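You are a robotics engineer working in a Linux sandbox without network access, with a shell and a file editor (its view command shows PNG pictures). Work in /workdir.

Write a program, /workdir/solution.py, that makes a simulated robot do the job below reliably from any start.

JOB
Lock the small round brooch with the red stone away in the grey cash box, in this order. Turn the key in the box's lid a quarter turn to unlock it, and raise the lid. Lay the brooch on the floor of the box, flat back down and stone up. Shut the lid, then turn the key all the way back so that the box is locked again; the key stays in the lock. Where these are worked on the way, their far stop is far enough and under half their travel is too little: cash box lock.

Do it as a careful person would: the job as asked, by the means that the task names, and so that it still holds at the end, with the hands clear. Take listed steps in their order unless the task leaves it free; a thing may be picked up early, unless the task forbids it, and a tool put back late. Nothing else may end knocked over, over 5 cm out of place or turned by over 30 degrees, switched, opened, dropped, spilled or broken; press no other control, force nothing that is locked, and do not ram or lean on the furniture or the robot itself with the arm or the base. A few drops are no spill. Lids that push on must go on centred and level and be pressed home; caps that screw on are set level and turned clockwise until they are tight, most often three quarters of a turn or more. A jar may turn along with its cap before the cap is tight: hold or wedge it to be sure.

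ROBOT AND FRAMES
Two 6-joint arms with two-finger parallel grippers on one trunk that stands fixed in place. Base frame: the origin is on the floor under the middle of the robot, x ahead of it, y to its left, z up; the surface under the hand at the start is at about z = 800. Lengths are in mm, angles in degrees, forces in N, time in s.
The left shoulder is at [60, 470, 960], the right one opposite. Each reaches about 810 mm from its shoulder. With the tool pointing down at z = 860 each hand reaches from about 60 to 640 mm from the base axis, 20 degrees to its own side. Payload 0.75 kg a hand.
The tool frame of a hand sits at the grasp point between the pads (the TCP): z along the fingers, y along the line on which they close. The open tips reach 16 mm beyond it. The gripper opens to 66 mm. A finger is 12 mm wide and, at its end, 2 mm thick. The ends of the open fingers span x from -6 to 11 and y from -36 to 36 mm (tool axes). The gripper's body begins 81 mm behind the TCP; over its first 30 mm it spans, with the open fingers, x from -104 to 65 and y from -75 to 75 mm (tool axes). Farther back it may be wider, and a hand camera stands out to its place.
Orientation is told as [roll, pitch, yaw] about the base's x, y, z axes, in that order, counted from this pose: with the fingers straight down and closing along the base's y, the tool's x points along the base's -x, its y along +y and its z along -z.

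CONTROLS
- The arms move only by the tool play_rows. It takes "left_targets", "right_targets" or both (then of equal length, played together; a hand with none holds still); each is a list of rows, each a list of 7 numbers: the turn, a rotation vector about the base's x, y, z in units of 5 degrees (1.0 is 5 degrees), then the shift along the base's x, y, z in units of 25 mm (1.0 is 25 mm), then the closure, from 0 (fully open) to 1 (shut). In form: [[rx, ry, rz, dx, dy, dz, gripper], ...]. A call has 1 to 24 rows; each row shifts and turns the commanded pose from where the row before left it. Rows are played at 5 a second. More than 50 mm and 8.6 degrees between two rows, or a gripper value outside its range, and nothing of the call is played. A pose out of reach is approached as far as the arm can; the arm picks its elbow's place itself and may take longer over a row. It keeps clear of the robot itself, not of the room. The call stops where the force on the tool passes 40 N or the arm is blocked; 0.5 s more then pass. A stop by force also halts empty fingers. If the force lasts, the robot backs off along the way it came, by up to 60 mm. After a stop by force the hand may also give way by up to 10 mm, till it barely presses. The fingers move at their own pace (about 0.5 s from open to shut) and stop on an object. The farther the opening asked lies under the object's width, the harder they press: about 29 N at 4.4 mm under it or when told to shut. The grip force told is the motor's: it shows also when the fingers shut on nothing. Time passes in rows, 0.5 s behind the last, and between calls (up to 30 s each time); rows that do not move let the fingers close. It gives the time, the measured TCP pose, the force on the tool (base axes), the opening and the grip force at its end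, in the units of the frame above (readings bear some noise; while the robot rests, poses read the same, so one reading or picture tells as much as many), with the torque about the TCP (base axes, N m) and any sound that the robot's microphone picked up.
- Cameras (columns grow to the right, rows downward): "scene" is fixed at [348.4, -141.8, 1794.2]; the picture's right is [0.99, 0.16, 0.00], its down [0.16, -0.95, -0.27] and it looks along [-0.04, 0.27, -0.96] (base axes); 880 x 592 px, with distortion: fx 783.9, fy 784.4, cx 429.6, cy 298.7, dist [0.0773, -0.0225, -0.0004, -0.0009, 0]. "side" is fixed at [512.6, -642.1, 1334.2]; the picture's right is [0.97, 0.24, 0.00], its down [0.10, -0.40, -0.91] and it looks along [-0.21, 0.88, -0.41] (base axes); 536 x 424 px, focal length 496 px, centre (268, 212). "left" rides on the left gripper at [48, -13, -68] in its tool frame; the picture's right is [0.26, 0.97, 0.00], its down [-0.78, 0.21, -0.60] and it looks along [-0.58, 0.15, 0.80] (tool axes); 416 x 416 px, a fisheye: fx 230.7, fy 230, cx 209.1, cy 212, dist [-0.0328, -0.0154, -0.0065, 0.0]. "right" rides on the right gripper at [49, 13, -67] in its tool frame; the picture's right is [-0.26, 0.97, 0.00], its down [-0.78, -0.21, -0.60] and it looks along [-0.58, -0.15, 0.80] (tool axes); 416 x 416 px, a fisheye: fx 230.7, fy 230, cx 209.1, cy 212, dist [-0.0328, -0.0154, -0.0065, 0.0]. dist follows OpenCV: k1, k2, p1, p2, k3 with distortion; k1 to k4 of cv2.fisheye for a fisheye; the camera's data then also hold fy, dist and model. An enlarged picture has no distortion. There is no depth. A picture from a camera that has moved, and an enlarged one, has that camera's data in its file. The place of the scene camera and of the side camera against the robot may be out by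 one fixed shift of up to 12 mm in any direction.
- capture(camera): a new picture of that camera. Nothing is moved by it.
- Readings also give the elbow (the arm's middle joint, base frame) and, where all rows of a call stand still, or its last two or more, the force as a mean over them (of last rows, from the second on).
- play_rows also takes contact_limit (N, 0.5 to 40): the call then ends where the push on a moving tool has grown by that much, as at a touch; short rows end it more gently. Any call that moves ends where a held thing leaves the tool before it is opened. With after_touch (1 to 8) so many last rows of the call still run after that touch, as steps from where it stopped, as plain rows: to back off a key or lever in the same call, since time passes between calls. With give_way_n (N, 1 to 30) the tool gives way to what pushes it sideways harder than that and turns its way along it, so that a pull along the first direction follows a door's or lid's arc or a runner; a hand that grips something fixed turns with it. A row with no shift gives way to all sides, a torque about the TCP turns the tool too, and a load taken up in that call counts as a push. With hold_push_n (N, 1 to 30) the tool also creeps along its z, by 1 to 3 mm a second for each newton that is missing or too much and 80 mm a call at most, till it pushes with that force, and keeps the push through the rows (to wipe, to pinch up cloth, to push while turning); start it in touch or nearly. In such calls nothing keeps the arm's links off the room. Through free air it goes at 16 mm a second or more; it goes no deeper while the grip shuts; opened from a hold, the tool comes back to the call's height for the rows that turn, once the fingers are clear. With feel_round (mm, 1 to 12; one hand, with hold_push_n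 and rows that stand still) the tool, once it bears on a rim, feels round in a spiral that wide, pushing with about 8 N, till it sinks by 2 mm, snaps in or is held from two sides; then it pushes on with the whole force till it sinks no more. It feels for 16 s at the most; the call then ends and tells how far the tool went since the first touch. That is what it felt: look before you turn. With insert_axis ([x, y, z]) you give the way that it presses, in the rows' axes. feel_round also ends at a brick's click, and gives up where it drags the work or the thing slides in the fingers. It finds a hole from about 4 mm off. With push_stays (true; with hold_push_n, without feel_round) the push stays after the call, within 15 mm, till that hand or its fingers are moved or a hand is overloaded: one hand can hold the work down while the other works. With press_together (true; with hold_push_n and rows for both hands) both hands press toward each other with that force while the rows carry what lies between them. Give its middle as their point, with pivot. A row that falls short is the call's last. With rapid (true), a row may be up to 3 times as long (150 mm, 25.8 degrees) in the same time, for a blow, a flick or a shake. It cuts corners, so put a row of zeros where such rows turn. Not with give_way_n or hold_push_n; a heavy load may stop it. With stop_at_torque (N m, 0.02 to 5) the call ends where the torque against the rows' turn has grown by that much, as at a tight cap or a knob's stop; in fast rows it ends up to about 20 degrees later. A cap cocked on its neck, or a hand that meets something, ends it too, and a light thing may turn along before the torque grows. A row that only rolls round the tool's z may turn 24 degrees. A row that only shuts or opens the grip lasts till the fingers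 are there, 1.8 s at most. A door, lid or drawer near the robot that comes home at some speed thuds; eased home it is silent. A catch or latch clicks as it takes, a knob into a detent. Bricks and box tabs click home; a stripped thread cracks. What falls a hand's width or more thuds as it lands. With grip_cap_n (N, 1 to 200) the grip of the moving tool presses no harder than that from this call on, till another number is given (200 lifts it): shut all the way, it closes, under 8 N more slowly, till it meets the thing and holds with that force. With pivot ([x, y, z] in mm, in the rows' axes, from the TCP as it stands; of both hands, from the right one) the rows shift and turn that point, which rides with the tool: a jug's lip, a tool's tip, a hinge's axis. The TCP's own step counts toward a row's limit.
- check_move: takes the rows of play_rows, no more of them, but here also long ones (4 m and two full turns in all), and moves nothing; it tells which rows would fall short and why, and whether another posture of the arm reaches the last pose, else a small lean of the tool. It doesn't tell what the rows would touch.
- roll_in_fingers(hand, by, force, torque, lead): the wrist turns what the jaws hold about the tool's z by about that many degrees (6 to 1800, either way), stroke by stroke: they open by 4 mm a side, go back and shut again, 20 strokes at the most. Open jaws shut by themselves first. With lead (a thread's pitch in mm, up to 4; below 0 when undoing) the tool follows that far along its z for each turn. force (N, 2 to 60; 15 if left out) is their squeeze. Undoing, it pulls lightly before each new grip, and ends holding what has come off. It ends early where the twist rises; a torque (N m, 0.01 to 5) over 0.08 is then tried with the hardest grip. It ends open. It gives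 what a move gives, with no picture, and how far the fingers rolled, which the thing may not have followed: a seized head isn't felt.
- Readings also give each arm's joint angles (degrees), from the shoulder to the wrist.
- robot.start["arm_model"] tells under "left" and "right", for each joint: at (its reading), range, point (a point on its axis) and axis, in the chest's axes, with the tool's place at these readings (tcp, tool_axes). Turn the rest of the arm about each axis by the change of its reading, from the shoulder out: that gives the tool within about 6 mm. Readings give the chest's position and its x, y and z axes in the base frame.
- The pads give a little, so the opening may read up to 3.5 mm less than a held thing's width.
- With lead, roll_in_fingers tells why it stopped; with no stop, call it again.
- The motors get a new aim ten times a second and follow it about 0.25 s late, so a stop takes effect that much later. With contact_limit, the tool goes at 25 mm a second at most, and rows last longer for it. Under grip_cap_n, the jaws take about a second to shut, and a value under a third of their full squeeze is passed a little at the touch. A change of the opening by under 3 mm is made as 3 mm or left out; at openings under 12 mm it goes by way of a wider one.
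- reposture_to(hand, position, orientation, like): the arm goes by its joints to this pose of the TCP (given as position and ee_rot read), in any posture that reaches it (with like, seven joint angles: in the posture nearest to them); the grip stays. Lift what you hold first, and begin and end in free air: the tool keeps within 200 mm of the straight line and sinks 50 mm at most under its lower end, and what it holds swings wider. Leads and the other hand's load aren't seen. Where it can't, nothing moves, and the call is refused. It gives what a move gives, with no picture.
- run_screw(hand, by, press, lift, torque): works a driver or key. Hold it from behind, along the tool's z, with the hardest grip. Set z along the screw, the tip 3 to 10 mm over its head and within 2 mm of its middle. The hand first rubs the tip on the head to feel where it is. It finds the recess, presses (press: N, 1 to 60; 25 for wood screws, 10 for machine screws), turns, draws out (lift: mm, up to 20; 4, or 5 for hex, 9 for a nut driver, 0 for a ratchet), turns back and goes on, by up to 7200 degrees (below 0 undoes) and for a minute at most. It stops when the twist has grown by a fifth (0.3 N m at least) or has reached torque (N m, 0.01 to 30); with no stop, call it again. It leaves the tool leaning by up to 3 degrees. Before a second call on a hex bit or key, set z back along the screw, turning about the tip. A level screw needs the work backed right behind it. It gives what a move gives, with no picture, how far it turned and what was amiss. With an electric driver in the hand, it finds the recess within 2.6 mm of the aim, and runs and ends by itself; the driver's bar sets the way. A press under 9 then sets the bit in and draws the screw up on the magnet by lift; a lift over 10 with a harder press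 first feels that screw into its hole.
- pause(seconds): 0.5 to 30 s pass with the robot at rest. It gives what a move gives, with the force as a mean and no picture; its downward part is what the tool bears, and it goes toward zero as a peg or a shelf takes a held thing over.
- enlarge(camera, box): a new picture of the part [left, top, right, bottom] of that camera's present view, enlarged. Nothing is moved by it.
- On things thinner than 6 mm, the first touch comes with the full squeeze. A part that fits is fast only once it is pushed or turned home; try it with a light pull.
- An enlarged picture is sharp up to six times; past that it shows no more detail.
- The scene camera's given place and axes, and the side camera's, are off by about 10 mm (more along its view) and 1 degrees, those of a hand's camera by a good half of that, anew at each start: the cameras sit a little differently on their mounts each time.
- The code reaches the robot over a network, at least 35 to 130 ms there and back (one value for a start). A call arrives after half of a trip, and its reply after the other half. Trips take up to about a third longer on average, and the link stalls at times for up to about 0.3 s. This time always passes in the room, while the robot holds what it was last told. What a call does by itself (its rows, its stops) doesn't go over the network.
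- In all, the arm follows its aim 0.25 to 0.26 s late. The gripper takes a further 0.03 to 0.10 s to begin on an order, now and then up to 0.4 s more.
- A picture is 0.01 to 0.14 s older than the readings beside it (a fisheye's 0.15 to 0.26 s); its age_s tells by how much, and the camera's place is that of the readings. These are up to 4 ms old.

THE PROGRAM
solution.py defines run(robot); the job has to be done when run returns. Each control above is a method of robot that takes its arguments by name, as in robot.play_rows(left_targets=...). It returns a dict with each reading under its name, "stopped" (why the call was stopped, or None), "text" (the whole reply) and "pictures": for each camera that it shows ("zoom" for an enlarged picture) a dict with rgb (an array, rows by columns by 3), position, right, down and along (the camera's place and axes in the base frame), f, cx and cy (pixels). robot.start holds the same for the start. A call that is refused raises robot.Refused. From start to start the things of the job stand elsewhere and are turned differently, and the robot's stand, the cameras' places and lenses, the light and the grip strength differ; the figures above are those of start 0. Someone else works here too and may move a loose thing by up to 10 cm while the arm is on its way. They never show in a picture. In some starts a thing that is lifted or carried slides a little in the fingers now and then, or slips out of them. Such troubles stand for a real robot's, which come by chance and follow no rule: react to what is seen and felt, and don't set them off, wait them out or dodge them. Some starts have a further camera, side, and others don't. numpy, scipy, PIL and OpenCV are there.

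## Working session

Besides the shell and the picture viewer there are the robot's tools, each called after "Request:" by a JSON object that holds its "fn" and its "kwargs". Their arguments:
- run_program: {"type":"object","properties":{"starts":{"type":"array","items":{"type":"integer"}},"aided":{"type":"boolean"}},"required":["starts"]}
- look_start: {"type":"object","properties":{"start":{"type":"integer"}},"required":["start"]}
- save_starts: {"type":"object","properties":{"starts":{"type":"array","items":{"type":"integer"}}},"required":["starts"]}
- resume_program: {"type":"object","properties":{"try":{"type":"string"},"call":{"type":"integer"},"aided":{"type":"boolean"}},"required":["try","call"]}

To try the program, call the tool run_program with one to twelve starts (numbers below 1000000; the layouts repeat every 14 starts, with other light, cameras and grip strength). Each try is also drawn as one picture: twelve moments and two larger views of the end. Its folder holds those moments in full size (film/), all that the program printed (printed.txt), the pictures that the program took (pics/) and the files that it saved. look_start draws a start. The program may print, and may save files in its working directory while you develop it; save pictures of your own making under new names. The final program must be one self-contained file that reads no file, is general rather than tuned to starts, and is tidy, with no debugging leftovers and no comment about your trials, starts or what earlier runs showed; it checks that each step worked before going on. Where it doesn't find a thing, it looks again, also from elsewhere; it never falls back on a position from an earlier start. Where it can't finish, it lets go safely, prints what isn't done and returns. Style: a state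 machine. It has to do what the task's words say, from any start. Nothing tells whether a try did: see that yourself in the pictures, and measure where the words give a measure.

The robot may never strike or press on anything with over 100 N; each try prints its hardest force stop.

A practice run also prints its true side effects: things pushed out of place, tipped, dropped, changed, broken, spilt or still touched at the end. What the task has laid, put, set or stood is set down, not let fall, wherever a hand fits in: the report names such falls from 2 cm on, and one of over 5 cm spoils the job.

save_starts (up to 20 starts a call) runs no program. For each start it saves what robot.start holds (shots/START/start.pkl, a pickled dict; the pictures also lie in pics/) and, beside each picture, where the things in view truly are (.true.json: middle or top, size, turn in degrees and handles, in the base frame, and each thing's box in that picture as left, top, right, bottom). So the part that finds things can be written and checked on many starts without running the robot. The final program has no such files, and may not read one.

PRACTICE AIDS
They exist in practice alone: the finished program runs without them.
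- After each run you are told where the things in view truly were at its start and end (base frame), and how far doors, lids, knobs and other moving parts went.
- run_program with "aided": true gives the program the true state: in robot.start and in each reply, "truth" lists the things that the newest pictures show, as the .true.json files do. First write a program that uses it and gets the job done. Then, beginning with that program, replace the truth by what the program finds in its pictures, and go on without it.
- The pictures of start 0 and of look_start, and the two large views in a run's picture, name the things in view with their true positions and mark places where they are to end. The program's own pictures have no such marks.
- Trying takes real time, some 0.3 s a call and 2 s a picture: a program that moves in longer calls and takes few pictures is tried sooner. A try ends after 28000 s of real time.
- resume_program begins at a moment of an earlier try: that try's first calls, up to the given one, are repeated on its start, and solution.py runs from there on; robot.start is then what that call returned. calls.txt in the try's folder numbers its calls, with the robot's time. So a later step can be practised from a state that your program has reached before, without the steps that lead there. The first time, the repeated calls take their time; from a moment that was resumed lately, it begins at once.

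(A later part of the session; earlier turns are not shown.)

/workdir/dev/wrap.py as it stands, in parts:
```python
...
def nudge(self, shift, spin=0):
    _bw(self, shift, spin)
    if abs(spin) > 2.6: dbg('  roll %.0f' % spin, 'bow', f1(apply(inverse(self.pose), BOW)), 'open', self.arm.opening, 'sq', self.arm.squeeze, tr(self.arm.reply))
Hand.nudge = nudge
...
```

```bash
cd /workdir; cat src/26_box.py src/28_scene.py src/30_hand.py
```

```text
# ---------------------------------------------------------------- the cash box

TABLE = 800.0               # height of the table top in the base frame
BODY = vec(-85, -125, 0), vec(85, 125, 61.5)
LID = vec(-85.3, -125.5, 62.3), vec(85.5, 125.5, 83.5)
TAB = vec(-95, -35, 63.5), vec(-85, 35, 68)
LABEL = [vec(-85, 35, 20), vec(-85, -35, 20), vec(-85, -35, 40), vec(-85, 35, 40)]
HINGE = vec(87, 0, 61)
LOCK = vec(-55, 0, 85.7)
BARREL_RADIUS, COLLAR_RADIUS = 7.7, 12.0
BOW = vec(-55, 0, 106)      # middle of the key's round grip
BOW_RADII = vec(11.5, 11.5, 2.5)
BOX_FLOOR = 4.0
ROUNDING = 0.4              # of the box's edges
LID_SHUT, LID_OPEN = 0.0, 100.0
LOCKED, UNLOCKED = 0.0, 90.0    # the key turns clockwise from where its bow lies along the hinge


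def lid_frame(angle):
    """Takes places on the shut lid to where they are with the lid raised by `angle`."""
    rotation = turn([0, angle, 0])
    return pose(HINGE - rotation @ HINGE, rotation)


def bow_frame(angle):
    """The key's bow on the shut lid: x down, z through the disc."""
    return pose(BOW, turn([0, 0, -angle]) @ turn([0, 90, 0]))


def cuboid_strokes(low, high, spacing):
    corners = np.array([[(low, high)[i >> axis & 1][axis] for axis in range(3)] for i in range(8)])
    return np.concatenate([strokes(corners[i], corners[i | 1 << axis], spacing)
                           for i in range(8) for axis in range(3) if not i >> axis & 1])


BODY_EDGES = cuboid_strokes(*BODY, 6)
LID_EDGES = np.concatenate([cuboid_strokes(*LID, 5), cuboid_strokes(*TAB, 6),
                            ring_strokes(pose(LOCK), BARREL_RADIUS, 24), ring_strokes(pose(LOCK), COLLAR_RADIUS, 12)])
LABEL_EDGES = np.concatenate([strokes(LABEL[i - 1], LABEL[i], 4 if i % 2 else 1.5) for i in range(4)])


def behind(points, eye, low, high):
    """Which points a cuboid hides from the eye."""
    way = points - eye + 1e-9
    near, far = np.sort([(low + 0.3 - eye) / way, (high - 0.3 - eye) / way], axis=0)
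    return np.maximum(near.max(axis=-1), 0) < np.minimum(far.min(axis=-1), 1)


def hidden_by_box(points, eye, lid):
    to_lid = inverse(lid_frame(lid))
    on_lid = apply(to_lid, points), apply(to_lid, eye)
    return behind(points, eye, *BODY) | behind(*on_lid, *LID) | behind(*on_lid, *TAB)


def bow_outline(eye):
    """The outline of the dark, lens-shaped bow, in its own frame, as seen from `eye` in that frame."""
    toward = unit(eye / BOW_RADII)
    across = unit(np.cross(toward, [0, 0, 1]))
    return ring_strokes(pose(axes=np.array([np.cross(toward, across), across, -toward]).T), 1, 40) * BOW_RADII


class BoxOutline:
    """The edges of the box that show from one place."""

    def __init__(self, eye, lid, key):
        def showing(pieces, frame=np.eye(4)):
            return pieces[~hidden_by_box(apply(frame, pieces[:, 0]), eye, lid)]

        on_key = lid_frame(lid) @ bow_frame(key)
        self.body = showing(BODY_EDGES)
        self.label = showing(LABEL_EDGES[unit(eye - LABEL_EDGES[:, 0])[:, 0] < -0.2])
        self.lid = showing(LID_EDGES if lid > 2 else LID_EDGES[LID_EDGES[:, 0, 2] > LID[0][2]], lid_frame(lid))
        if lid <= 2:
            self.body = self.body[self.body[:, 0, 2] < BODY[1][2]]
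        self.bow = showing(bow_outline(apply(inverse(on_key), eye)), on_key)
        self.part = np.repeat(["body", "label", "lid", "bow"], [len(p) for p in (self.body, self.label, self.lid, self.bow)])
        self.sided = np.isin(self.part, ["label", "bow"])

    def pieces(self, lid, key):
        raised = lid_frame(lid)
        return np.concatenate([self.body, self.label, apply(raised, self.lid), apply(raised @ bow_frame(key), self.bow)])


class Sighting:
    """The box fitted to a picture: the pose of what carries the camera, in the box frame, and the lid's and key's angles."""

    def __init__(self, picture, mount, expected, spread, start, reach, hidden):
        carrier, lid, key = expected
        state = start
        for reaches in ((reach, reach * 0.7, reach * 0.45), (5, 3, 2)):
            outline = BoxOutline((nudged(carrier, state) @ mount)[:3, 3], lid + state[6], key + state[7])

            def place(s):
                return apply(inverse(nudged(carrier, s) @ mount), outline.pieces(lid + s[6], key + s[7]))

            fit = fit_edges(picture, place, outline.sided, state, spread, reaches, hidden, ROUNDING)
            state = fit.state
        self.pose, self.lid, self.key = nudged(carrier, state), lid + state[6], key + state[7]
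        self.fit, self.outline = fit, outline
        self.share = fit.found.sum() / max(fit.seen.sum(), 1)
        self.merit = fit.found.sum() * self.share - 0.5 * np.sum((state / spread) ** 2)


def sight_box(picture, mount, expected, spread, hidden=None, tries=12):
    """The best of several fits, begun at scattered states round the expected one."""
    starts = np.random.default_rng(0).normal(size=(tries, 8)) * spread
    starts[:2] = 0
    return max((Sighting(picture, mount, expected, spread, start, 18 if i else 7, hidden) for i, start in enumerate(starts)),
               key=lambda sighting: sighting.merit)


def plan_view(picture, camera, low, high, height, step, hidden=None):
    """Where a level grid of places lies in the picture: the places, their pixels, and which of them show."""
    x, y = np.meshgrid(np.arange(low[0], high[0], step), np.arange(low[1], high[1], step))
    places = np.stack([x, y, np.full(x.shape, height)], axis=-1).astype(float)
    pixels = picture.project(apply(inverse(camera), places))
    return places, pixels, picture.shows(pixels, 2, hidden)


def area_mean(image, valid, kernel):
    """The mean of the valid part of the image under the kernel, wherever the kernel is put."""
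    total, count = (cv2.filter2D(layer.astype(np.float32), -1, kernel.astype(np.float32), borderType=cv2.BORDER_CONSTANT)
                    for layer in (image * valid, valid))
    return np.where(count > 0.4 * kernel.sum(), total / np.maximum(count, 1), np.nan)


def peaks(score, apart, count):
    """The indices of the highest separate peaks."""
    score = np.nan_to_num(score, nan=-9).astype(np.float32)
    tops = np.argwhere((score >= cv2.dilate(score, np.ones((apart, apart), np.uint8))) & (score > -9))
    return [tuple(top) for top in tops[np.argsort(-score[tuple(tops.T)])[:count]]]


def find_box(picture, lid, hidden=None):
    """The box's pose in the base frame, or None: a grey oblong on the wood that has the box's edges."""
    step = 5
    places, pixels, valid = plan_view(picture, picture.frame, (150, -600), (900, 600), TABLE + LID[1][2], step, hidden)
    warmth = sample(picture.warmth, pixels)
    around = np.stack(np.meshgrid(*[np.arange(-200, 201, step)] * 2), axis=-1)
    yaws, scores = np.arange(-45, 46, 5), []
    for yaw in yaws:
        local = around @ turn([0, 0, yaw])[:2, :2]
        outside = (np.abs(local) - LID[1][:2]).max(axis=-1)
        sides = [area_mean(warmth, valid, (sign * local[..., axis] > LID[1][axis] + 5) & (outside < 45))
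                 for axis in (0, 1) for sign in (-1, 1)]
        scores.append(np.sort(sides, axis=0)[:3].mean(axis=0) - area_mean(warmth, valid, outside < 0))
    scores = np.nan_to_num(scores, nan=-9)
    best, merit, tilt = None, 0, 3 if picture.fisheye else 0.5
    for at in peaks(scores.max(axis=0), 9, 5):
        guess = pose([*places[at][:2], TABLE], turn([0, 0, yaws[scores.argmax(axis=0)[at]]]))
        seen = sight_box(picture, inverse(guess) @ picture.frame, (np.eye(4), lid, LOCKED),
                         vec(12, 12, 20, tilt, tilt, 4, 0.01, 0.01), hidden)
        if seen.share > 0.7 and seen.fit.found.mean() > 0.4 and seen.merit > merit:
            x, y, _, _, _, yaw = difference(guess @ inverse(seen.pose), np.eye(4))
            best, merit = pose([x, y, TABLE], turn([0, 0, yaw])), seen.merit
    return best


def read_key(picture, camera, hidden):
    """The key's angle in the shut lid, from the outline of its bow; None if the bow isn't seen."""
    def outline(angle, slip):
        bow = inverse(shifted(camera, slip)) @ bow_frame(angle)
        return apply(bow, bow_outline(inverse(bow)[:3, 3]))

    sided, readings = np.ones(len(outline(0, 0)), bool), []
    for guess in np.arange(0, UNLOCKED + 1, 10):
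        fit = fit_edges(picture, lambda s: outline(guess + s[0], s[1:]), sided, np.zeros(4), vec(15, 1, 1, 1), (4, 3, 2, 2), hidden)
        pixels, normals = stroke_pixels(picture, outline(guess + fit.state[0], fit.state[1:]))
        contrast = sample(picture.light, pixels + normals) - sample(picture.light, pixels - normals)
        if fit.found.sum() > 0.5 * max(fit.seen.sum(), 0.7 * len(sided)):
            readings.append((contrast[fit.seen].mean(), guess + fit.state[0]))
    return max(readings)[1] if readings else None


# ---------------------------------------------------------------- the brooch

BROOCH_RADIUS, STONE_RADIUS, STONE_HEIGHT = 22.0, 9.0, 9.5


def over_floor(place):
    return (np.abs(place[:2]) < BODY[1][:2]).all()


def find_brooch(picture, camera, hidden=None):
    """Where the brooch lies stone up, on the table or in the open box: a red spot in a dark ring. Or None."""
    step = 1.5
    places, pixels, valid = plan_view(picture, camera, (-330, -330), (100, 330), STONE_HEIGHT, step, hidden)
    redness, light = sample(picture.redness, pixels), sample(picture.light, pixels)
    radius = np.hypot(*np.meshgrid(*[np.arange(-21, 21.1, step)] * 2))
    stone, ring = radius < STONE_RADIUS - 2, (radius > STONE_RADIUS + 4) & (radius < BROOCH_RADIUS - 3)
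    score = area_mean(redness, valid, stone) - area_mean(redness, valid, ring)
    score -= np.maximum(area_mean(light, valid, ring) - area_mean(light, valid, stone) - 0.1, 0)
    for at in peaks(score, 9, 1):
        if score[at] > 0.35:
            near = valid & (np.linalg.norm(places - places[at], axis=-1) < STONE_RADIUS + 5)
            red = near & (redness > np.percentile(redness[near], 90) - score[at] / 2)
            spot, eye = places[red].mean(axis=0), camera[:3, 3]
            ground = BOX_FLOOR * over_floor(spot)
            return np.r_[(spot + (eye - spot) * ground / (eye - spot)[2])[:2], ground]
    return None


def find_clutter(picture, camera, hidden, place):
    """The places round the brooch whose colour is not that of the bare ground."""
    places, pixels, valid = plan_view(picture, camera, place - 60, place + 60, place[2] + STONE_HEIGHT, 3, hidden)
    valid &= np.linalg.norm((places - place)[..., :2], axis=-1) > BROOCH_RADIUS + 7
    warmth = sample(picture.warmth, pixels)[valid]
    return places[valid][np.abs(warmth - np.median(warmth)) > 0.3]


# ---------------------------------------------------------------- the hand at the box

# What lies between the readings and the hand's true pose in the box frame.
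JOINT_ERROR, TOOL_ERROR, BOX_ERROR, LOCAL_ERROR = (slice(i, i + 6) for i in range(0, 24, 6))
LOCAL_SPREAD = vec(1.3, 1.3, 1.3, 0.45, 0.45, 0.45)
ERROR_SPREAD = np.r_[1, 1, 1, 2.2, 2.2, 2.2, 1, 1, 1.5, 0.5, 0.5, 0.5, 18, 18, 6, 0.1, 0.1, 1.2, LOCAL_SPREAD]
BOX_DRIFT = vec(0.3, 0.3, 0.05, 0, 0, 0.08)
FIT_NOISE = vec(0.3, 0.3, 0.3, 0.1, 0.1, 0.1)


class Hand:
    """An arm with its camera, moved in the box frame.

    The readings are off the true pose, so a Kalman filter learns their errors from each sight of the box.
    """

    def __init__(self, arm, box):
        self.arm, self.box, self.sign = arm, box, arm.sign
        self.mount = None       # the camera's pose on the tool
        self.error, self.doubt, self.looked_from = np.zeros(24), np.diag(ERROR_SPREAD ** 2), arm.joints

    def pose_at(self, joints, error):
        tool = self.arm.chain.forward(joints + error[JOINT_ERROR])[0] @ nudged(np.eye(4), error[TOOL_ERROR])
        return nudged(inverse(nudged(self.box, error[BOX_ERROR])) @ tool, error[LOCAL_ERROR])

    @property
    def pose(self):
        return self.pose_at(self.arm.joints, self.error)

    @property
    def box_pose(self):
        return nudged(self.box, self.error[BOX_ERROR])

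    def postures(self, poses):
        """The joint readings that go with poses in the box frame, each near the one before."""
        offsets, result = self.error[JOINT_ERROR], [self.arm.joints]
        for target in poses:
            tool = self.box_pose @ nudged(target, -self.error[LOCAL_ERROR]) @ inverse(nudged(np.eye(4), self.error[TOOL_ERROR]))
            result.append(self.arm.chain.solve(tool, result[-1] + offsets) - offsets)
        return result[1:]

    def outward(self, place):
        """The level direction from the shoulder to a place."""
        return unit((place - apply(inverse(self.box_pose), self.arm.chain.shoulder)) * [1, 1, 0])

    def least_lean(self, pose_for, lean=0):
        """The least lean from `lean` on at which `pose_for(lean)` leaves the elbow well bent."""
        while lean < 60 and self.postures([pose_for(lean)])[0][2] < EASY_ELBOW + 0.7 * max(17 - lean, 0):
            lean += 1
        return lean

    def follow(self, poses, **options):
        self.arm.follow(self.postures(poses), **options)

    def move(self, *targets, step=25, **options):
        """Go through free air by way of some poses."""
        poses = [self.pose]
        for target in targets:
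            poses += between(poses[-1], target, step, 7)
        self.follow(poses[1:] + poses[-1:], **options)
        self.arm.learn_lag()

    def miss(self, target):
        """How far the TCP is from a pose, in the tool's axes."""
        return apply(inverse(self.pose), target[:3, 3])

    def nudge(self, shift, spin=0.0):
        """Shift the TCP (tool axes) and turn it about its z with elbow and wrist alone, which have little friction."""
        tool, jacobian = self.arm.chain.forward(self.arm.joints)
        slopes = np.vstack([tool[:3, :3].T @ jacobian[:3, 2:], tool[:3, 2] @ jacobian[3:, 2:]])
        change = np.linalg.solve(slopes.T @ slopes + np.diag([0.3, 0.3, 0.3, 1e-4]), slopes.T @ np.r_[shift, spin])
        shares = np.linspace(0, 1, 2 + int(abs(spin) / 7))[1:]
        self.arm.play([self.arm.command_joints + share * np.r_[0, 0, change] for share in [*shares, 1]])

    def trim(self, target, across, along):
        """Close the last gap to a pose, to within so much across and along the fingers, or until they touch."""
        arm = self.arm
        if np.linalg.norm(self.miss(target)) > 8:
            self.move(target, step=5)
        arm.ease()
        shoulder = arm.joints[1]
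        for _ in range(7):
            miss, before = self.miss(target), arm.command_joints
            if np.linalg.norm(miss[:2]) < across and abs(miss[2]) < along:
                break
            self.nudge(np.clip(miss, -5, 5))
            if arm.joints[1] < shoulder - 0.3:      # a touch pries the upper arm up
                arm.play([before] * 2)
                break

    def picture(self):
        """A new picture of the hand's camera, with the mask of the fingers in it."""
        picture = capture(self.arm.robot, self.arm.side)
        if self.mount is None:
            self.mount = find_mount(picture, inverse(self.arm.read) @ picture.frame, self.arm.opening)
        if self.mount is None:
            raise Setback("the hand's camera doesn't make out the fingers")
        return picture, finger_mask(picture, self.mount, self.arm.opening)

    def unsettle_box(self, drift):
        self.doubt[BOX_ERROR, BOX_ERROR] += np.diag((drift * BOX_DRIFT) ** 2)

    def look(self, view, lids, key, lid_spread=0.01):
        """Sight the box, with the lid near one of these angles, the likeliest first, and learn from it.

        Returns the lid's angle, or None if the picture doesn't fit.
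        """
        travel = np.linalg.norm(self.arm.joints - self.looked_from)
        self.looked_from, kept = self.arm.joints, np.r_[np.ones(18), np.full(6, np.exp(-travel / 50))]
        self.error *= kept
        self.doubt = self.doubt * np.outer(kept, kept) + np.diag((1 - kept ** 2) * ERROR_SPREAD ** 2)
        self.unsettle_box(1)
        expected = self.pose
        slopes = np.array([difference(self.pose_at(self.arm.joints, self.error + 0.1 * step), expected)
                           for step in np.eye(24)]).T / 0.1
        doubt = slopes @ self.doubt @ slopes.T
        spread = np.r_[np.hypot(np.sqrt(np.diag(doubt)), 1.5 * LOCAL_SPREAD), lid_spread, 5]
        seen = None
        for tries, lid in product((8, 40), lids):
            if seen is None or seen.share < 0.84:
                other = sight_box(view[0], self.mount, (expected, lid, key), spread, view[1], tries)
                if seen is None or other.share > seen.share + 0.08 * (lid != lids[0]):
                    seen = other
        if seen.share < 0.68 or seen.fit.found.sum() < 50:
            return None
        noise = np.linalg.inv(seen.fit.certainty + np.diag(np.r_[np.full(6, 1e-3), spread[6:] ** -2]))[:6, :6]
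        gain = self.doubt @ slopes.T @ np.linalg.inv(doubt + noise + np.diag(FIT_NOISE ** 2))
        self.error += gain @ seen.fit.state[:6]
        self.doubt -= gain @ slopes @ self.doubt
        return seen.lid
```

```bash
cd /workdir; cat src/40_paths.py; cat dev/log.py dev/sum.py dev/x3.py
```

```text
# ---------------------------------------------------------------- where the hand goes

def leaning(hand, place, lean):
    """The turn that tilts a hand pointing down at `place` back toward its shoulder."""
    return turn(np.cross(hand.outward(place), [0, 0, 1]) * lean)


def backed(target, distance):
    return shifted(target, -distance * target[:3, 2])


def survey_pose(hand, spin=45):
    """High over the front of the box, clear of the lid whether that is open or shut."""
    return pose(BOW + [0, 0, 85] - 30 * hand.outward(BOW), leaning(hand, BOW, 25) @ aim(spin, 90))


def key_pose(hand, lean, key):
    """The fingers on either side of the bow, with the wrist's roll axis through its middle."""
    return backed(pose(BOW, leaning(hand, BOW, lean) @ aim(90 - key, 90)), 9.5)


def over_key(hand, lean, key):
    """Clear of the bow, and leaning a little more to keep the elbow bent."""
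    return backed(key_pose(hand, lean + 3, key), 35)


# The lid has no stay, so it rides between the open fingers all the way. The lower fingertip lifts
# the tab, slides in under the rim once the lid has grown light, and moves along to the near corner,
# which is all that the arm can reach of the open lid.
CAGE_OPENING = 42.0
UNHOOKED = -3.0                 # in angles of the lid: the fingertip is under the tab and clear of it
HOOKED, CAGED = 36.0, 40.0      # the fingertip slides in or out between these angles of the lid
LID_PATH = np.array([
    # lid angle; place on the lid that the tool's axis meets; fingertips beyond it; heading; dip
    [UNHOOKED, -87.6, 20, 83.9, 7, 0, 20],
    [0, -87.6, 20, 83.9, 7, 0, 20],
    [HOOKED, -87.5, 20, 83.9, 8, 0, 56.5],
    [CAGED, -87, 20, 86.3, 33, 0, 60.5],
    [52, -85, 58, 83, 25, 14, 50],
    [70, -85, 112, 78, 30, 48, 42],
    [85, -77, 125, 74, 33, 56, 32],
    [LID_OPEN, -68, 125, 72, 32, 60, 22]])


def cage_pose(hand, lid):
    x, y, z, depth, heading, dip = (np.interp(lid, LID_PATH[:, 0], column) for column in LID_PATH.T[1:])
    raised, ahead = lid_frame(lid), aim(-hand.sign * heading, dip)[:, 2]
    across = unit(np.cross(hand.sign * raised[:3, 2], ahead))
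    axes = np.array([across, np.cross(ahead, across), ahead]).T
    return backed(pose(apply(raised, [x, hand.sign * y, z]), axes), TIP - depth)


def cage_path(hand, start, end):
    """Poses that take the lid from one angle to another, slowly near its stops and where the finger slides in."""
    angles = [start]
    while angles[-1] != end:
        pace = np.interp(angles[-1], [2, 8, HOOKED - 3, HOOKED, CAGED, CAGED + 3, 85, 92], [0.35, 2, 2, 0.6, 0.6, 2, 2, 0.6])
        angles.append(np.clip(end, angles[-1] - pace, angles[-1] + pace))
    return [cage_pose(hand, angle) for angle in angles]


def cage_angle(hand):
    """The angle of the lid that goes best with where the hand is."""
    return min(np.arange(UNHOOKED, LID_OPEN, 0.5), key=lambda lid: np.linalg.norm(hand.miss(cage_pose(hand, lid))))


def tab_approach(hand):
    """From free air down to just short of the tab."""
    under = cage_pose(hand, UNHOOKED)
    return [pose([-140, hand.sign * 25, 165], aim(0, 50, hand.sign * 45)),
            shifted(under, [-35, 0, 37]), shifted(under, [-16, 0, 2])]


def corner_approach(hand):
    """From free air to just short of the open lid's corner."""
    return [pose([-40, hand.sign * 110, 215], aim(-hand.sign * 45, 60)),
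            pose([50, hand.sign * 170, 225], aim(-hand.sign * 58, 35)), backed(cage_pose(hand, LID_OPEN), 60)]


def hand_hull(opening):
    """Points on the outside of the hand: fingers, rail and cameras."""
    fingers = [on_finger([(x * width, out, z) for x in (-1, 1) for width, out, z in
                          [(5, 2, 16), (9, 12, -5), (13, 20, -25), (21, 5, -25), (16, 36, -44), (28, 7, -50)]], side, opening)
               for side in (-1, 1)]
    blocks = [cuboid_strokes(vec(*low), vec(*high), 15)[:, 0] for low, high in
              [((-25, -76, -111), (25, 76, -81)), ((40, -28, -90), (65, 28, -62)), ((-104, -26, -111), (-55, 26, -70))]]
    return np.concatenate(fingers + blocks)


def gap_to_cuboid(points, low, high):
    return np.linalg.norm(np.maximum(np.maximum(low - points, points - high), 0), axis=-1)


def clearance(target, opening):
    """How far the hand keeps from the walls of the box and from its open lid."""
    points = apply(target, hand_hull(opening))
    walls = np.hypot((np.abs(points[:, :2]) - BODY[1][:2]).max(axis=1), np.maximum(points[:, 2] - BODY[1][2], 0))
    return min(walls.min(), gap_to_cuboid(apply(inverse(lid_frame(LID_OPEN)), points), *LID).min())


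GRASP_OPENING = 60.0
GRASP_HEIGHT = 3.6          # of the fingertips over the ground, below the middle of the brooch's beads
CARRY_HEIGHT = 78.0         # of the brooch over the table


def search_pose(hand, x, y, heading):
    def looking_down(lean):
        return pose([x, y, 175], aim(heading, 90 - lean))

    return looking_down(hand.least_lean(looking_down, 3))


def grasp_pose(place, heading, lean, rise=0.0):
    """The fingertips on either side of a brooch that lies at `place`, or so much higher."""
    axes = aim(heading, 90 - lean)
    tips = place + [0, 0, GRASP_HEIGHT + rise] + 3 * axes[:, 2] * [1, 1, 0]
    return pose(tips - axes @ [FINGER_MIDDLE, 0, TIP], axes)


def plan_grasp(hand, place, clutter):
    """The heading and lean that take the brooch with the hand most upright and clear of other things, or None."""
    plans = []
    for heading in -hand.sign * np.arange(-45, 136, 15):
        least = hand.least_lean(lambda lean: grasp_pose(place, heading, lean, CARRY_HEIGHT), 12)
        for lean in range(least, 36, 6):
            grasp = grasp_pose(place, heading, lean)
            room = clearance(grasp, GRASP_OPENING)
            beside = np.abs((clutter - place) @ aim(heading, 90))
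            crowded = np.sum((beside[:, 0] < 14) & (beside[:, 1] < 45))
            if room > 3:
                plans.append((2 * min(room, 18) - lean - 0.05 * abs(heading + hand.sign * 20) - crowded, heading, lean))
    return max(plans)[1:] if plans else None

import pickle
np.set_printoptions(precision=1, suppress=True, linewidth=200)
LOG = []
def keep(tag, r, **kw):
    LOG.append((tag, dict(r, **kw))); return r
def dump(): pickle.dump(LOG, open('log.pkl', 'wb'))
def thing(r, name):
    for t in r.get('truth') or []:
        if t['name'] == name and 'centre' in t: return t
def f2(v): return ' '.join('%5.2f' % x for x in v)
def f1(v): return ' '.join('%5.1f' % x for x in v)
def tr(r):
    t = lambda n: thing(r, n) or {}
    if not r.get('truth'): return ''
    return "| %s %s %s %s" % (t("cash box lock").get("now"), t("cash box lid").get("now"), t("cash box").get("centre", [0])[:2], t("cash box").get("yaw"))
_out = open('dbg.txt', 'w')
def dbg(*a):
    print(*a, file=_out, flush=True)
import sys,glob,re
for run in sys.argv[1:]:
  for d in sorted(glob.glob(f'/workdir/runs/{run}_*'),key=lambda d:int(d.split('start')[1])):
    t=open(d+'/dbg.txt').read(); sh=[float(x) for x in re.findall(r'look\d+ \w+ +\d+ ([\d.]+)',t)]
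    out=[d.split('/')[-1],'share min %.2f %.2f'%tuple(sorted(sh)[:2])]; st=''
    for l in t.splitlines():
        w=l.split()
        if w[0]=='==': st=w[1]
        elif w[0]=='!!': out.append('[%s:%s]'%(st,'slip' if 'left the' in l else 'force' if 'force on' in l else 'reach' if 'reach' in l else re.sub(r'\W|None','',l.split('[')[1].split(']')[0])[:30]))
        elif w[0]=='SETBACK' and 'was stopped' not in l: out.append('[%s:%s]'%(st,' '.join(w[1:])[:40]))
        elif len(w)>1 and w[1]=='BAD': out.append(w[0]+'BAD')
        elif w[0]=='opening' and st in('pick_brooch','lay_brooch'): out.append('%s z%s o%s'%(st[:3],w[w.index('tips')+3],w[3]))
    zs=[float(x) for x in re.findall(r'bow +\S+ +\S+ +(\S+)',t)]; sq=[float(x) for x in re.findall(r'roll.* sq (\S+)',t)]
    out.append('hook '+' '.join(re.findall(r'hook +(\S+)',t)))
    if zs: out.append('bowz %.0f..%.0f sq %.0f'%(min(zs),max(zs),max(sq)))
    print(' '.join(out))
def keyst(r):
    k, c = thing(r, 'cash box key'), thing(r, 'cash box lock'); b = thing(r, 'cash box') or dict(yaw=-90)
    return '[z%d y%d]' % (k['centre'][2] - c['centre'][2], 5 * round((k['yaw'] + c['now'] - 180 - b['yaw']) / 5)) if k and c else ''
_c = [0]
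def _next(self):
    _c[0] += 1; dbg('KEY', keyst(self.hand.arm.reply))
    if not self.hand.arm.command_known: return self.survey
    return None if _c[0] > 8 else self.lock if self.key == UNLOCKED else self.unlock
Job.next_step = _next
Job.MOST_SETBACKS = 1
```

```bash
cd /workdir; cat src/50_job.py
```

```text
# ---------------------------------------------------------------- the job

class Job:
    """The state machine: each state does one step, checks it and returns the next state."""

    MOST_SETBACKS = 12

    def __init__(self, robot):
        self.robot = robot
        self.troubles = (Setback, robot.Refused, np.linalg.LinAlgError)
        self.arms = [Arm(robot, side) for side in ("left", "right")]
        self.fixed_cameras = [camera for camera in ("scene", "side") if camera in robot.start["pictures"]]
        self.parking = cycle([(340, 400, 1080), (300, 130, 1140), (250, 480, 1120)])
        self.survey_spins = cycle([45, 20, 70])
        self.hand = None                                        # the hand at work
        self.lid, self.key, self.laid = LID_SHUT, LOCKED, False  # as last seen
        self.brooch = self.plan = None                          # where it lies, and how to take it
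        self.riding = False                                     # the lid rests on the fingers
        self.rest = None                                        # the pose that sets the held brooch down
        self.way_out = []                                       # poses that lead from the work to free air

    def run(self):
        state, setbacks = self.locate, 0
        while state:
            try:
                state = state()
            except self.troubles as trouble:
                setbacks += 1
                print(f"{state.__name__}: {trouble}")
                state = self.recover if setbacks <= self.MOST_SETBACKS else self.give_up

    def next_step(self):
        if not self.hand.arm.command_known:
            return self.survey
        if self.lid == LID_OPEN and not self.laid:
            return self.seek_brooch
        if self.hand.sign * self.hand.box_pose[1, 3] < -10:
            return self.change_hands
        if self.lid == LID_OPEN:
            return self.shut_lid
        if self.laid:
            return self.finish if self.key == LOCKED else self.lock
        return self.raise_lid if self.key == UNLOCKED else self.unlock

    # ---- finding the box

    def park(self, arm, place):
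        arm.reposture(arm.chain.solve(pose(vec(*place) * [1, arm.sign, 1], FINGERS_DOWN), arm.joints))

    def views(self):
        """New pictures of all the cameras in turn, with the mask of the fingers in them."""
        for camera in self.fixed_cameras:
            yield capture(self.robot, camera), None
        for arm in self.arms:
            picture = capture(self.robot, arm.side)
            yield picture, finger_mask(picture, inverse(arm.read) @ picture.frame, arm.opening)

    def locate(self):
        """Clear the view, find the box, and take the nearer arm."""
        place = next(self.parking)
        for arm in self.arms:
            self.park(arm, place)
        for picture, hidden in self.views():
            box = find_box(picture, self.lid, hidden)
            if box is not None:
                self.hand = Hand(self.arms[0 if box[1, 3] > 0 else 1], box)
                return self.survey
        raise Setback("the cash box is not in sight")

    def withdraw(self):
        self.hand.move(survey_pose(self.hand))
        self.park(self.hand.arm, (340, 400, 1080))

    def change_hands(self):
        self.withdraw()
        self.hand = Hand(self.arms[self.hand.arm is self.arms[0]], self.hand.box_pose)
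        return self.survey

    def survey(self):
        """From above the box, see how hand, lid and key stand."""
        hand, arm = self.hand, self.hand.arm
        for _ in range(3):
            hand.move(survey_pose(hand, next(self.survey_spins)), step=35, opening=50, grip_cap_n=FULL_GRIP)
            if not arm.command_known:
                arm.reposture(arm.joints)
            view = hand.picture()
            lid = hand.look(view, (self.lid, LID_OPEN - self.lid), self.key)
            if lid is not None:
                self.lid = LID_OPEN if lid > LID_OPEN / 2 else LID_SHUT
                if self.lid == LID_SHUT:
                    self.note_key(view, self.key, 12)
                return self.next_step()
            hand.unsettle_box(40)
        self.hand = None
        raise Setback("the box can't be made out from close by")

    def sight(self, lid, others=(), lid_spread=0.01, within=5.0):
        """Sight the box, and see that its lid is at this angle rather than at one of the others."""
        view = self.hand.picture()
        seen = self.hand.look(view, (lid, *others), self.key, lid_spread)
        if seen is None:
            raise Setback("the box is not where it was")
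        if abs(seen - lid) > within:
            raise Setback(f"the lid is at {seen:.0f} degrees instead of {lid:.0f}")
        return view

    # ---- the key

    def note_key(self, view, expected, within):
        key = read_key(view[0], self.hand.pose @ self.hand.mount, view[1])
        if key is None:
            raise Setback("the key can't be made out")
        self.key = expected if abs(key - expected) < within else np.clip(key, LOCKED, UNLOCKED)

    def unlock(self):
        return self.turn_key(UNLOCKED)

    def lock(self):
        return self.turn_key(LOCKED)

    def turn_key(self, goal):
        """Turn the key to its stop in a loose fork of the fingers, which can't bend it."""
        hand, arm = self.hand, self.hand.arm
        lean = hand.least_lean(lambda lean: key_pose(hand, lean, UNLOCKED / 2))
        start = self.key
        engaged = key_pose(hand, lean, start)
        hand.move(over_key(hand, lean, start), opening=44)
        self.sight(LID_SHUT)
        self.way_out = [over_key(hand, lean, UNLOCKED / 2)]
        hand.move(backed(engaged, 15), engaged, step=8)
        self.sight(LID_SHUT)
        hand.trim(engaged, 0.8, 2)
        if np.linalg.norm(hand.miss(engaged) * [1, 1, 0.5]) > 2.5:
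            raise Setback("the fingers are not centred on the key")
        fork = 7 + 0.22 * max(lean - 4, 0)
        arm.set_opening(fork + 8, rows=3)
        arm.set_opening(fork, rows=6)
        arm.set_opening(arm.opening + 0.9)      # asked for less than its gap, the gripper would bite on the key
        self.key = UNLOCKED / 2
        at_stop = self.roll_key(engaged, 1 if goal == UNLOCKED else -1, abs(goal - start))
        arm.set_opening(50, rows=3)
        hand.unsettle_box(6)
        hand.move(backed(hand.pose, 15), over_key(hand, lean, goal), step=15)
        self.way_out = []
        self.note_key(self.sight(LID_SHUT), goal, 12 if at_stop else 3)
        if self.key != goal:
            raise Setback(f"the key stands at {self.key:.0f} degrees instead of {goal:.0f}")
        return self.next_step()

    def roll_key(self, engaged, way, travel):
        """Roll the fork, keeping it on the bow, and tell whether the key's stop has pried at the fingers."""
        hand, strides, slack = self.hand, 1 + int(travel / 24), vec(1.5, 1.5, 5)
        for step, roll in enumerate([(travel + 8) / strides] * strides + [2.5] * 12, 1):
            miss = hand.miss(engaged)
            try:
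                hand.nudge(np.clip(miss - np.clip(miss, -slack, slack), -3, 3), way * roll)
            except Stopped as stop:
                if "left the tool" not in str(stop):    # the loose fork doesn't always touch the bow
                    raise
            if hand.arm.squeeze > (3.4 if step >= strides else 10):
                return True
        return False

    # ---- the lid

    def swing_lid(self, start, end):
        """Take the lid along between two angles, and see that it hasn't stayed behind or fallen."""
        hand = self.hand
        self.riding = True
        hand.follow(cage_path(hand, start, end))
        hand.unsettle_box(8)
        lid = hand.look(hand.picture(), (end, LID_SHUT, LID_OPEN), self.key, 3)
        if lid is not None and abs(lid - end) > 15:
            self.riding, self.way_out = False, [backed(hand.pose, 50)]
            raise Setback("the lid did not come along")

    def raise_lid(self):
        hand = self.hand
        high, facing, near = tab_approach(hand)
        hand.move(high, facing, opening=CAGE_OPENING)
        self.way_out = [facing, high]
        self.sight(LID_SHUT)
        hand.move(near, step=12)
        self.way_out = [near, facing, high]
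        self.sight(LID_SHUT)
        hand.move(cage_pose(hand, UNHOOKED), step=5)
        hand.trim(cage_pose(hand, UNHOOKED), 2.5, 1.2)
        self.swing_lid(UNHOOKED, HOOKED)
        self.swing_lid(HOOKED, CAGED)
        hand.follow(cage_path(hand, CAGED, LID_OPEN))
        self.riding, self.way_out = False, corner_approach(hand)[::-1]
        hand.unsettle_box(8)
        hand.arm.set_opening(GRASP_OPENING)
        hand.move(self.way_out[0], step=12)
        self.sight(LID_OPEN, [LID_SHUT], lid_spread=3, within=8)
        self.lid = LID_OPEN
        self.leave()
        return self.next_step()

    def shut_lid(self):
        hand = self.hand
        approach = corner_approach(hand)
        hand.move(shifted(hand.pose, [-20, 0, 50]), *approach, opening=GRASP_OPENING)
        self.way_out = approach[::-1]
        self.sight(LID_OPEN, [LID_SHUT])
        hand.move(cage_pose(hand, LID_OPEN), step=10)
        hand.arm.set_opening(CAGE_OPENING)
        self.swing_lid(LID_OPEN, CAGED)
        self.swing_lid(CAGED, HOOKED)
        self.lower_lid(HOOKED)
        hand.move(*self.way_out[:2], step=10)
        self.way_out = self.way_out[2:]
        self.sight(LID_SHUT, [LID_OPEN], lid_spread=2, within=1.5)
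        self.lid = LID_SHUT
        self.leave()
        return self.next_step()

    def lower_lid(self, start):
        self.hand.follow(cage_path(self.hand, start, UNHOOKED))
        self.riding, self.way_out = False, tab_approach(self.hand)[::-1]
        self.hand.unsettle_box(8)

    # ---- the brooch

    def spot_brooch(self, viewpoints):
        """Look for the brooch from one pose after another, and plan how to take it."""
        hand = self.hand
        for viewpoint in viewpoints:
            hand.move(viewpoint, step=18, opening=GRASP_OPENING)
            picture, hidden = view = hand.picture()
            hand.look(view, [LID_OPEN], self.key)
            camera = hand.pose @ hand.mount
            self.brooch = find_brooch(picture, camera, hidden)
            if self.brooch is not None:
                self.plan = plan_grasp(hand, self.brooch, find_clutter(picture, camera, hidden, self.brooch))
                return
        raise Setback("the brooch is not in sight, stone up")

    def search_poses(self):
        """Where to look: in front of the box, into it, to both sides, and where a fixed camera suggests."""
        hand = self.hand
        for x, y, heading in ((-160, 20, 0), (-10, 45, 50), (-130, 170, 0), (-150, -40, 60)):
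            yield search_pose(hand, x, hand.sign * y, -hand.sign * heading)
        self.withdraw()
        for picture in [capture(self.robot, camera) for camera in self.fixed_cameras]:
            place = find_brooch(picture, inverse(hand.box_pose) @ picture.frame)
            if place is not None:
                yield survey_pose(hand)
                yield search_pose(hand, min(place[0], -40), place[1], -hand.sign * 45)

    def seek_brooch(self):
        self.spot_brooch(self.search_poses())
        return self.pick_brooch

    def pick_brooch(self):
        hand, arm = self.hand, self.hand.arm
        for _ in range(5):
            if self.plan is None:
                return self.out_of_reach()
            place, (heading, lean) = self.brooch, self.plan
            above = grasp_pose(place, heading, lean, CARRY_HEIGHT)
            hand.move(above)
            self.way_out = [above]
            self.spot_brooch([grasp_pose(place, heading, lean, 22), above])
            if np.linalg.norm(self.brooch - place) < 10:
                break
            self.leave()
        else:
            raise Setback("the brooch is seen in a different place each time")
        grasp = grasp_pose(self.brooch, heading, lean)
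        hand.move(shifted(grasp, [0, 0, 16]), shifted(grasp, [0, 0, 2]), step=5)
        hand.trim(grasp, 1.8, 1.0)
        self.rest, self.plan = grasp, (heading, lean)
        arm.set_opening(0, rows=6, grip_cap_n=BROOCH_GRIP)
        self.check_hold()
        hand.move(shifted(grasp, [0, 0, CARRY_HEIGHT - place[2]]), step=12)
        self.check_hold()
        return self.lay_brooch

    def out_of_reach(self):
        if over_floor(self.brooch):     # it lies right, where no hand fits in
            self.laid = True
            return self.next_step()
        if self.hand.sign * apply(self.hand.box_pose, self.brooch)[1] < 0:
            return self.change_hands
        raise Setback("the brooch lies where no hand can take it")

    def holding(self):
        return 1.5 * BROOCH_RADIUS < self.hand.arm.opening < 2.2 * BROOCH_RADIUS and self.hand.arm.squeeze > 4

    def check_hold(self):
        if not self.holding():
            raise Setback("the brooch is not between the fingers")

    def lay_brooch(self):
        hand = self.hand
        place, heading = vec(0, hand.sign * 22, BOX_FLOOR), -hand.sign * 58
        lean = hand.least_lean(lambda lean: grasp_pose(place, heading, lean, 50), min(self.plan[1], 20))
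        above = grasp_pose(place, heading, lean, CARRY_HEIGHT - BOX_FLOOR)
        hand.move(above, step=18)
        self.rest, self.way_out = grasp_pose(place, heading, lean), [above]
        self.sight(LID_OPEN)
        self.set_down()
        self.leave()
        self.spot_brooch([above, search_pose(hand, -10, hand.sign * 45, -hand.sign * 30)])
        if not over_floor(self.brooch):
            raise Setback("the brooch does not lie in the box")
        self.laid = True
        return self.next_step()

    def set_down(self):
        hand, rest = self.hand, self.rest
        hand.move(shifted(rest, [0, 0, hand.pose[2, 3] - rest[2, 3]]), shifted(rest, [0, 0, 14]), step=12)
        hand.move(shifted(rest, [0, 0, 1]), step=4)
        hand.trim(shifted(rest, [0, 0, 1]), 8, 1.5)
        self.check_hold()
        hand.arm.set_opening(GRASP_OPENING - 4, rows=4, grip_cap_n=FULL_GRIP)
        self.rest = None
        hand.move(shifted(rest, [0, 0, 20]), step=7)

    # ---- setbacks and the end

    def leave(self):
        while self.way_out:
            self.hand.move(self.way_out[0])
            del self.way_out[0]

    def let_go(self):
        """Put down whatever is on or in the fingers, and draw back into free air."""
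        hand = self.hand
        if self.riding:
            self.lower_lid(cage_angle(hand))
        elif self.rest is not None and self.holding():
            self.set_down()
        elif hand.arm.closure > 0.5:
            hand.arm.set_opening(50, rows=3, grip_cap_n=FULL_GRIP)
        self.rest = None
        self.leave()

    def recover(self):
        if self.hand is None:
            return self.locate
        self.let_go()
        self.hand.unsettle_box(15)
        return self.survey

    def finish(self):
        self.withdraw()
        print("The brooch is locked away in the cash box.")

    def give_up(self):
        try:
            if self.hand is not None:
                self.let_go()
                self.withdraw()
        except self.troubles as trouble:
            print(f"give_up: {trouble}")
        opened = self.laid or self.lid == LID_OPEN
        steps = {"unlock the box": opened or self.key == UNLOCKED, "raise the lid": opened,
                 "lay the brooch in": self.laid, "shut the lid": self.laid and self.lid == LID_SHUT,
                 "lock the box": self.laid and self.key == LOCKED}
        print("Not done:", ", ".join(step for step, done in steps.items() if not done) or "draw the hand back")


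def run(robot):
    Job(robot).run()
```

```bash
cd /workdir; cat > dev/mkf.sh <<'EOF'
#!/bin/sh
cd /workdir
python3 - <<'PY'
import glob
parts=[open(f).read().strip('\n') for f in sorted(glob.glob('src/*.py'))]
open('solution.py','w').write('\n\n\n'.join(parts)+'\n')
import ast; ast.parse(open('solution.py').read())
PY
wc -l solution.py
python3 -m pyflakes solution.py 2>/dev/null; awk 'length>125{print FILENAME": "FNR": "length}' solution.py
EOF
chmod +x dev/mkf.sh; dev/mkf.sh; sed -i 's/abs(spin) > 2.6/abs(spin) > 2/' dev/wrap.py
```

```text
1245 solution.py
solution.py: 570: 132
solution.py: 651: 128
solution.py: 828: 126
```

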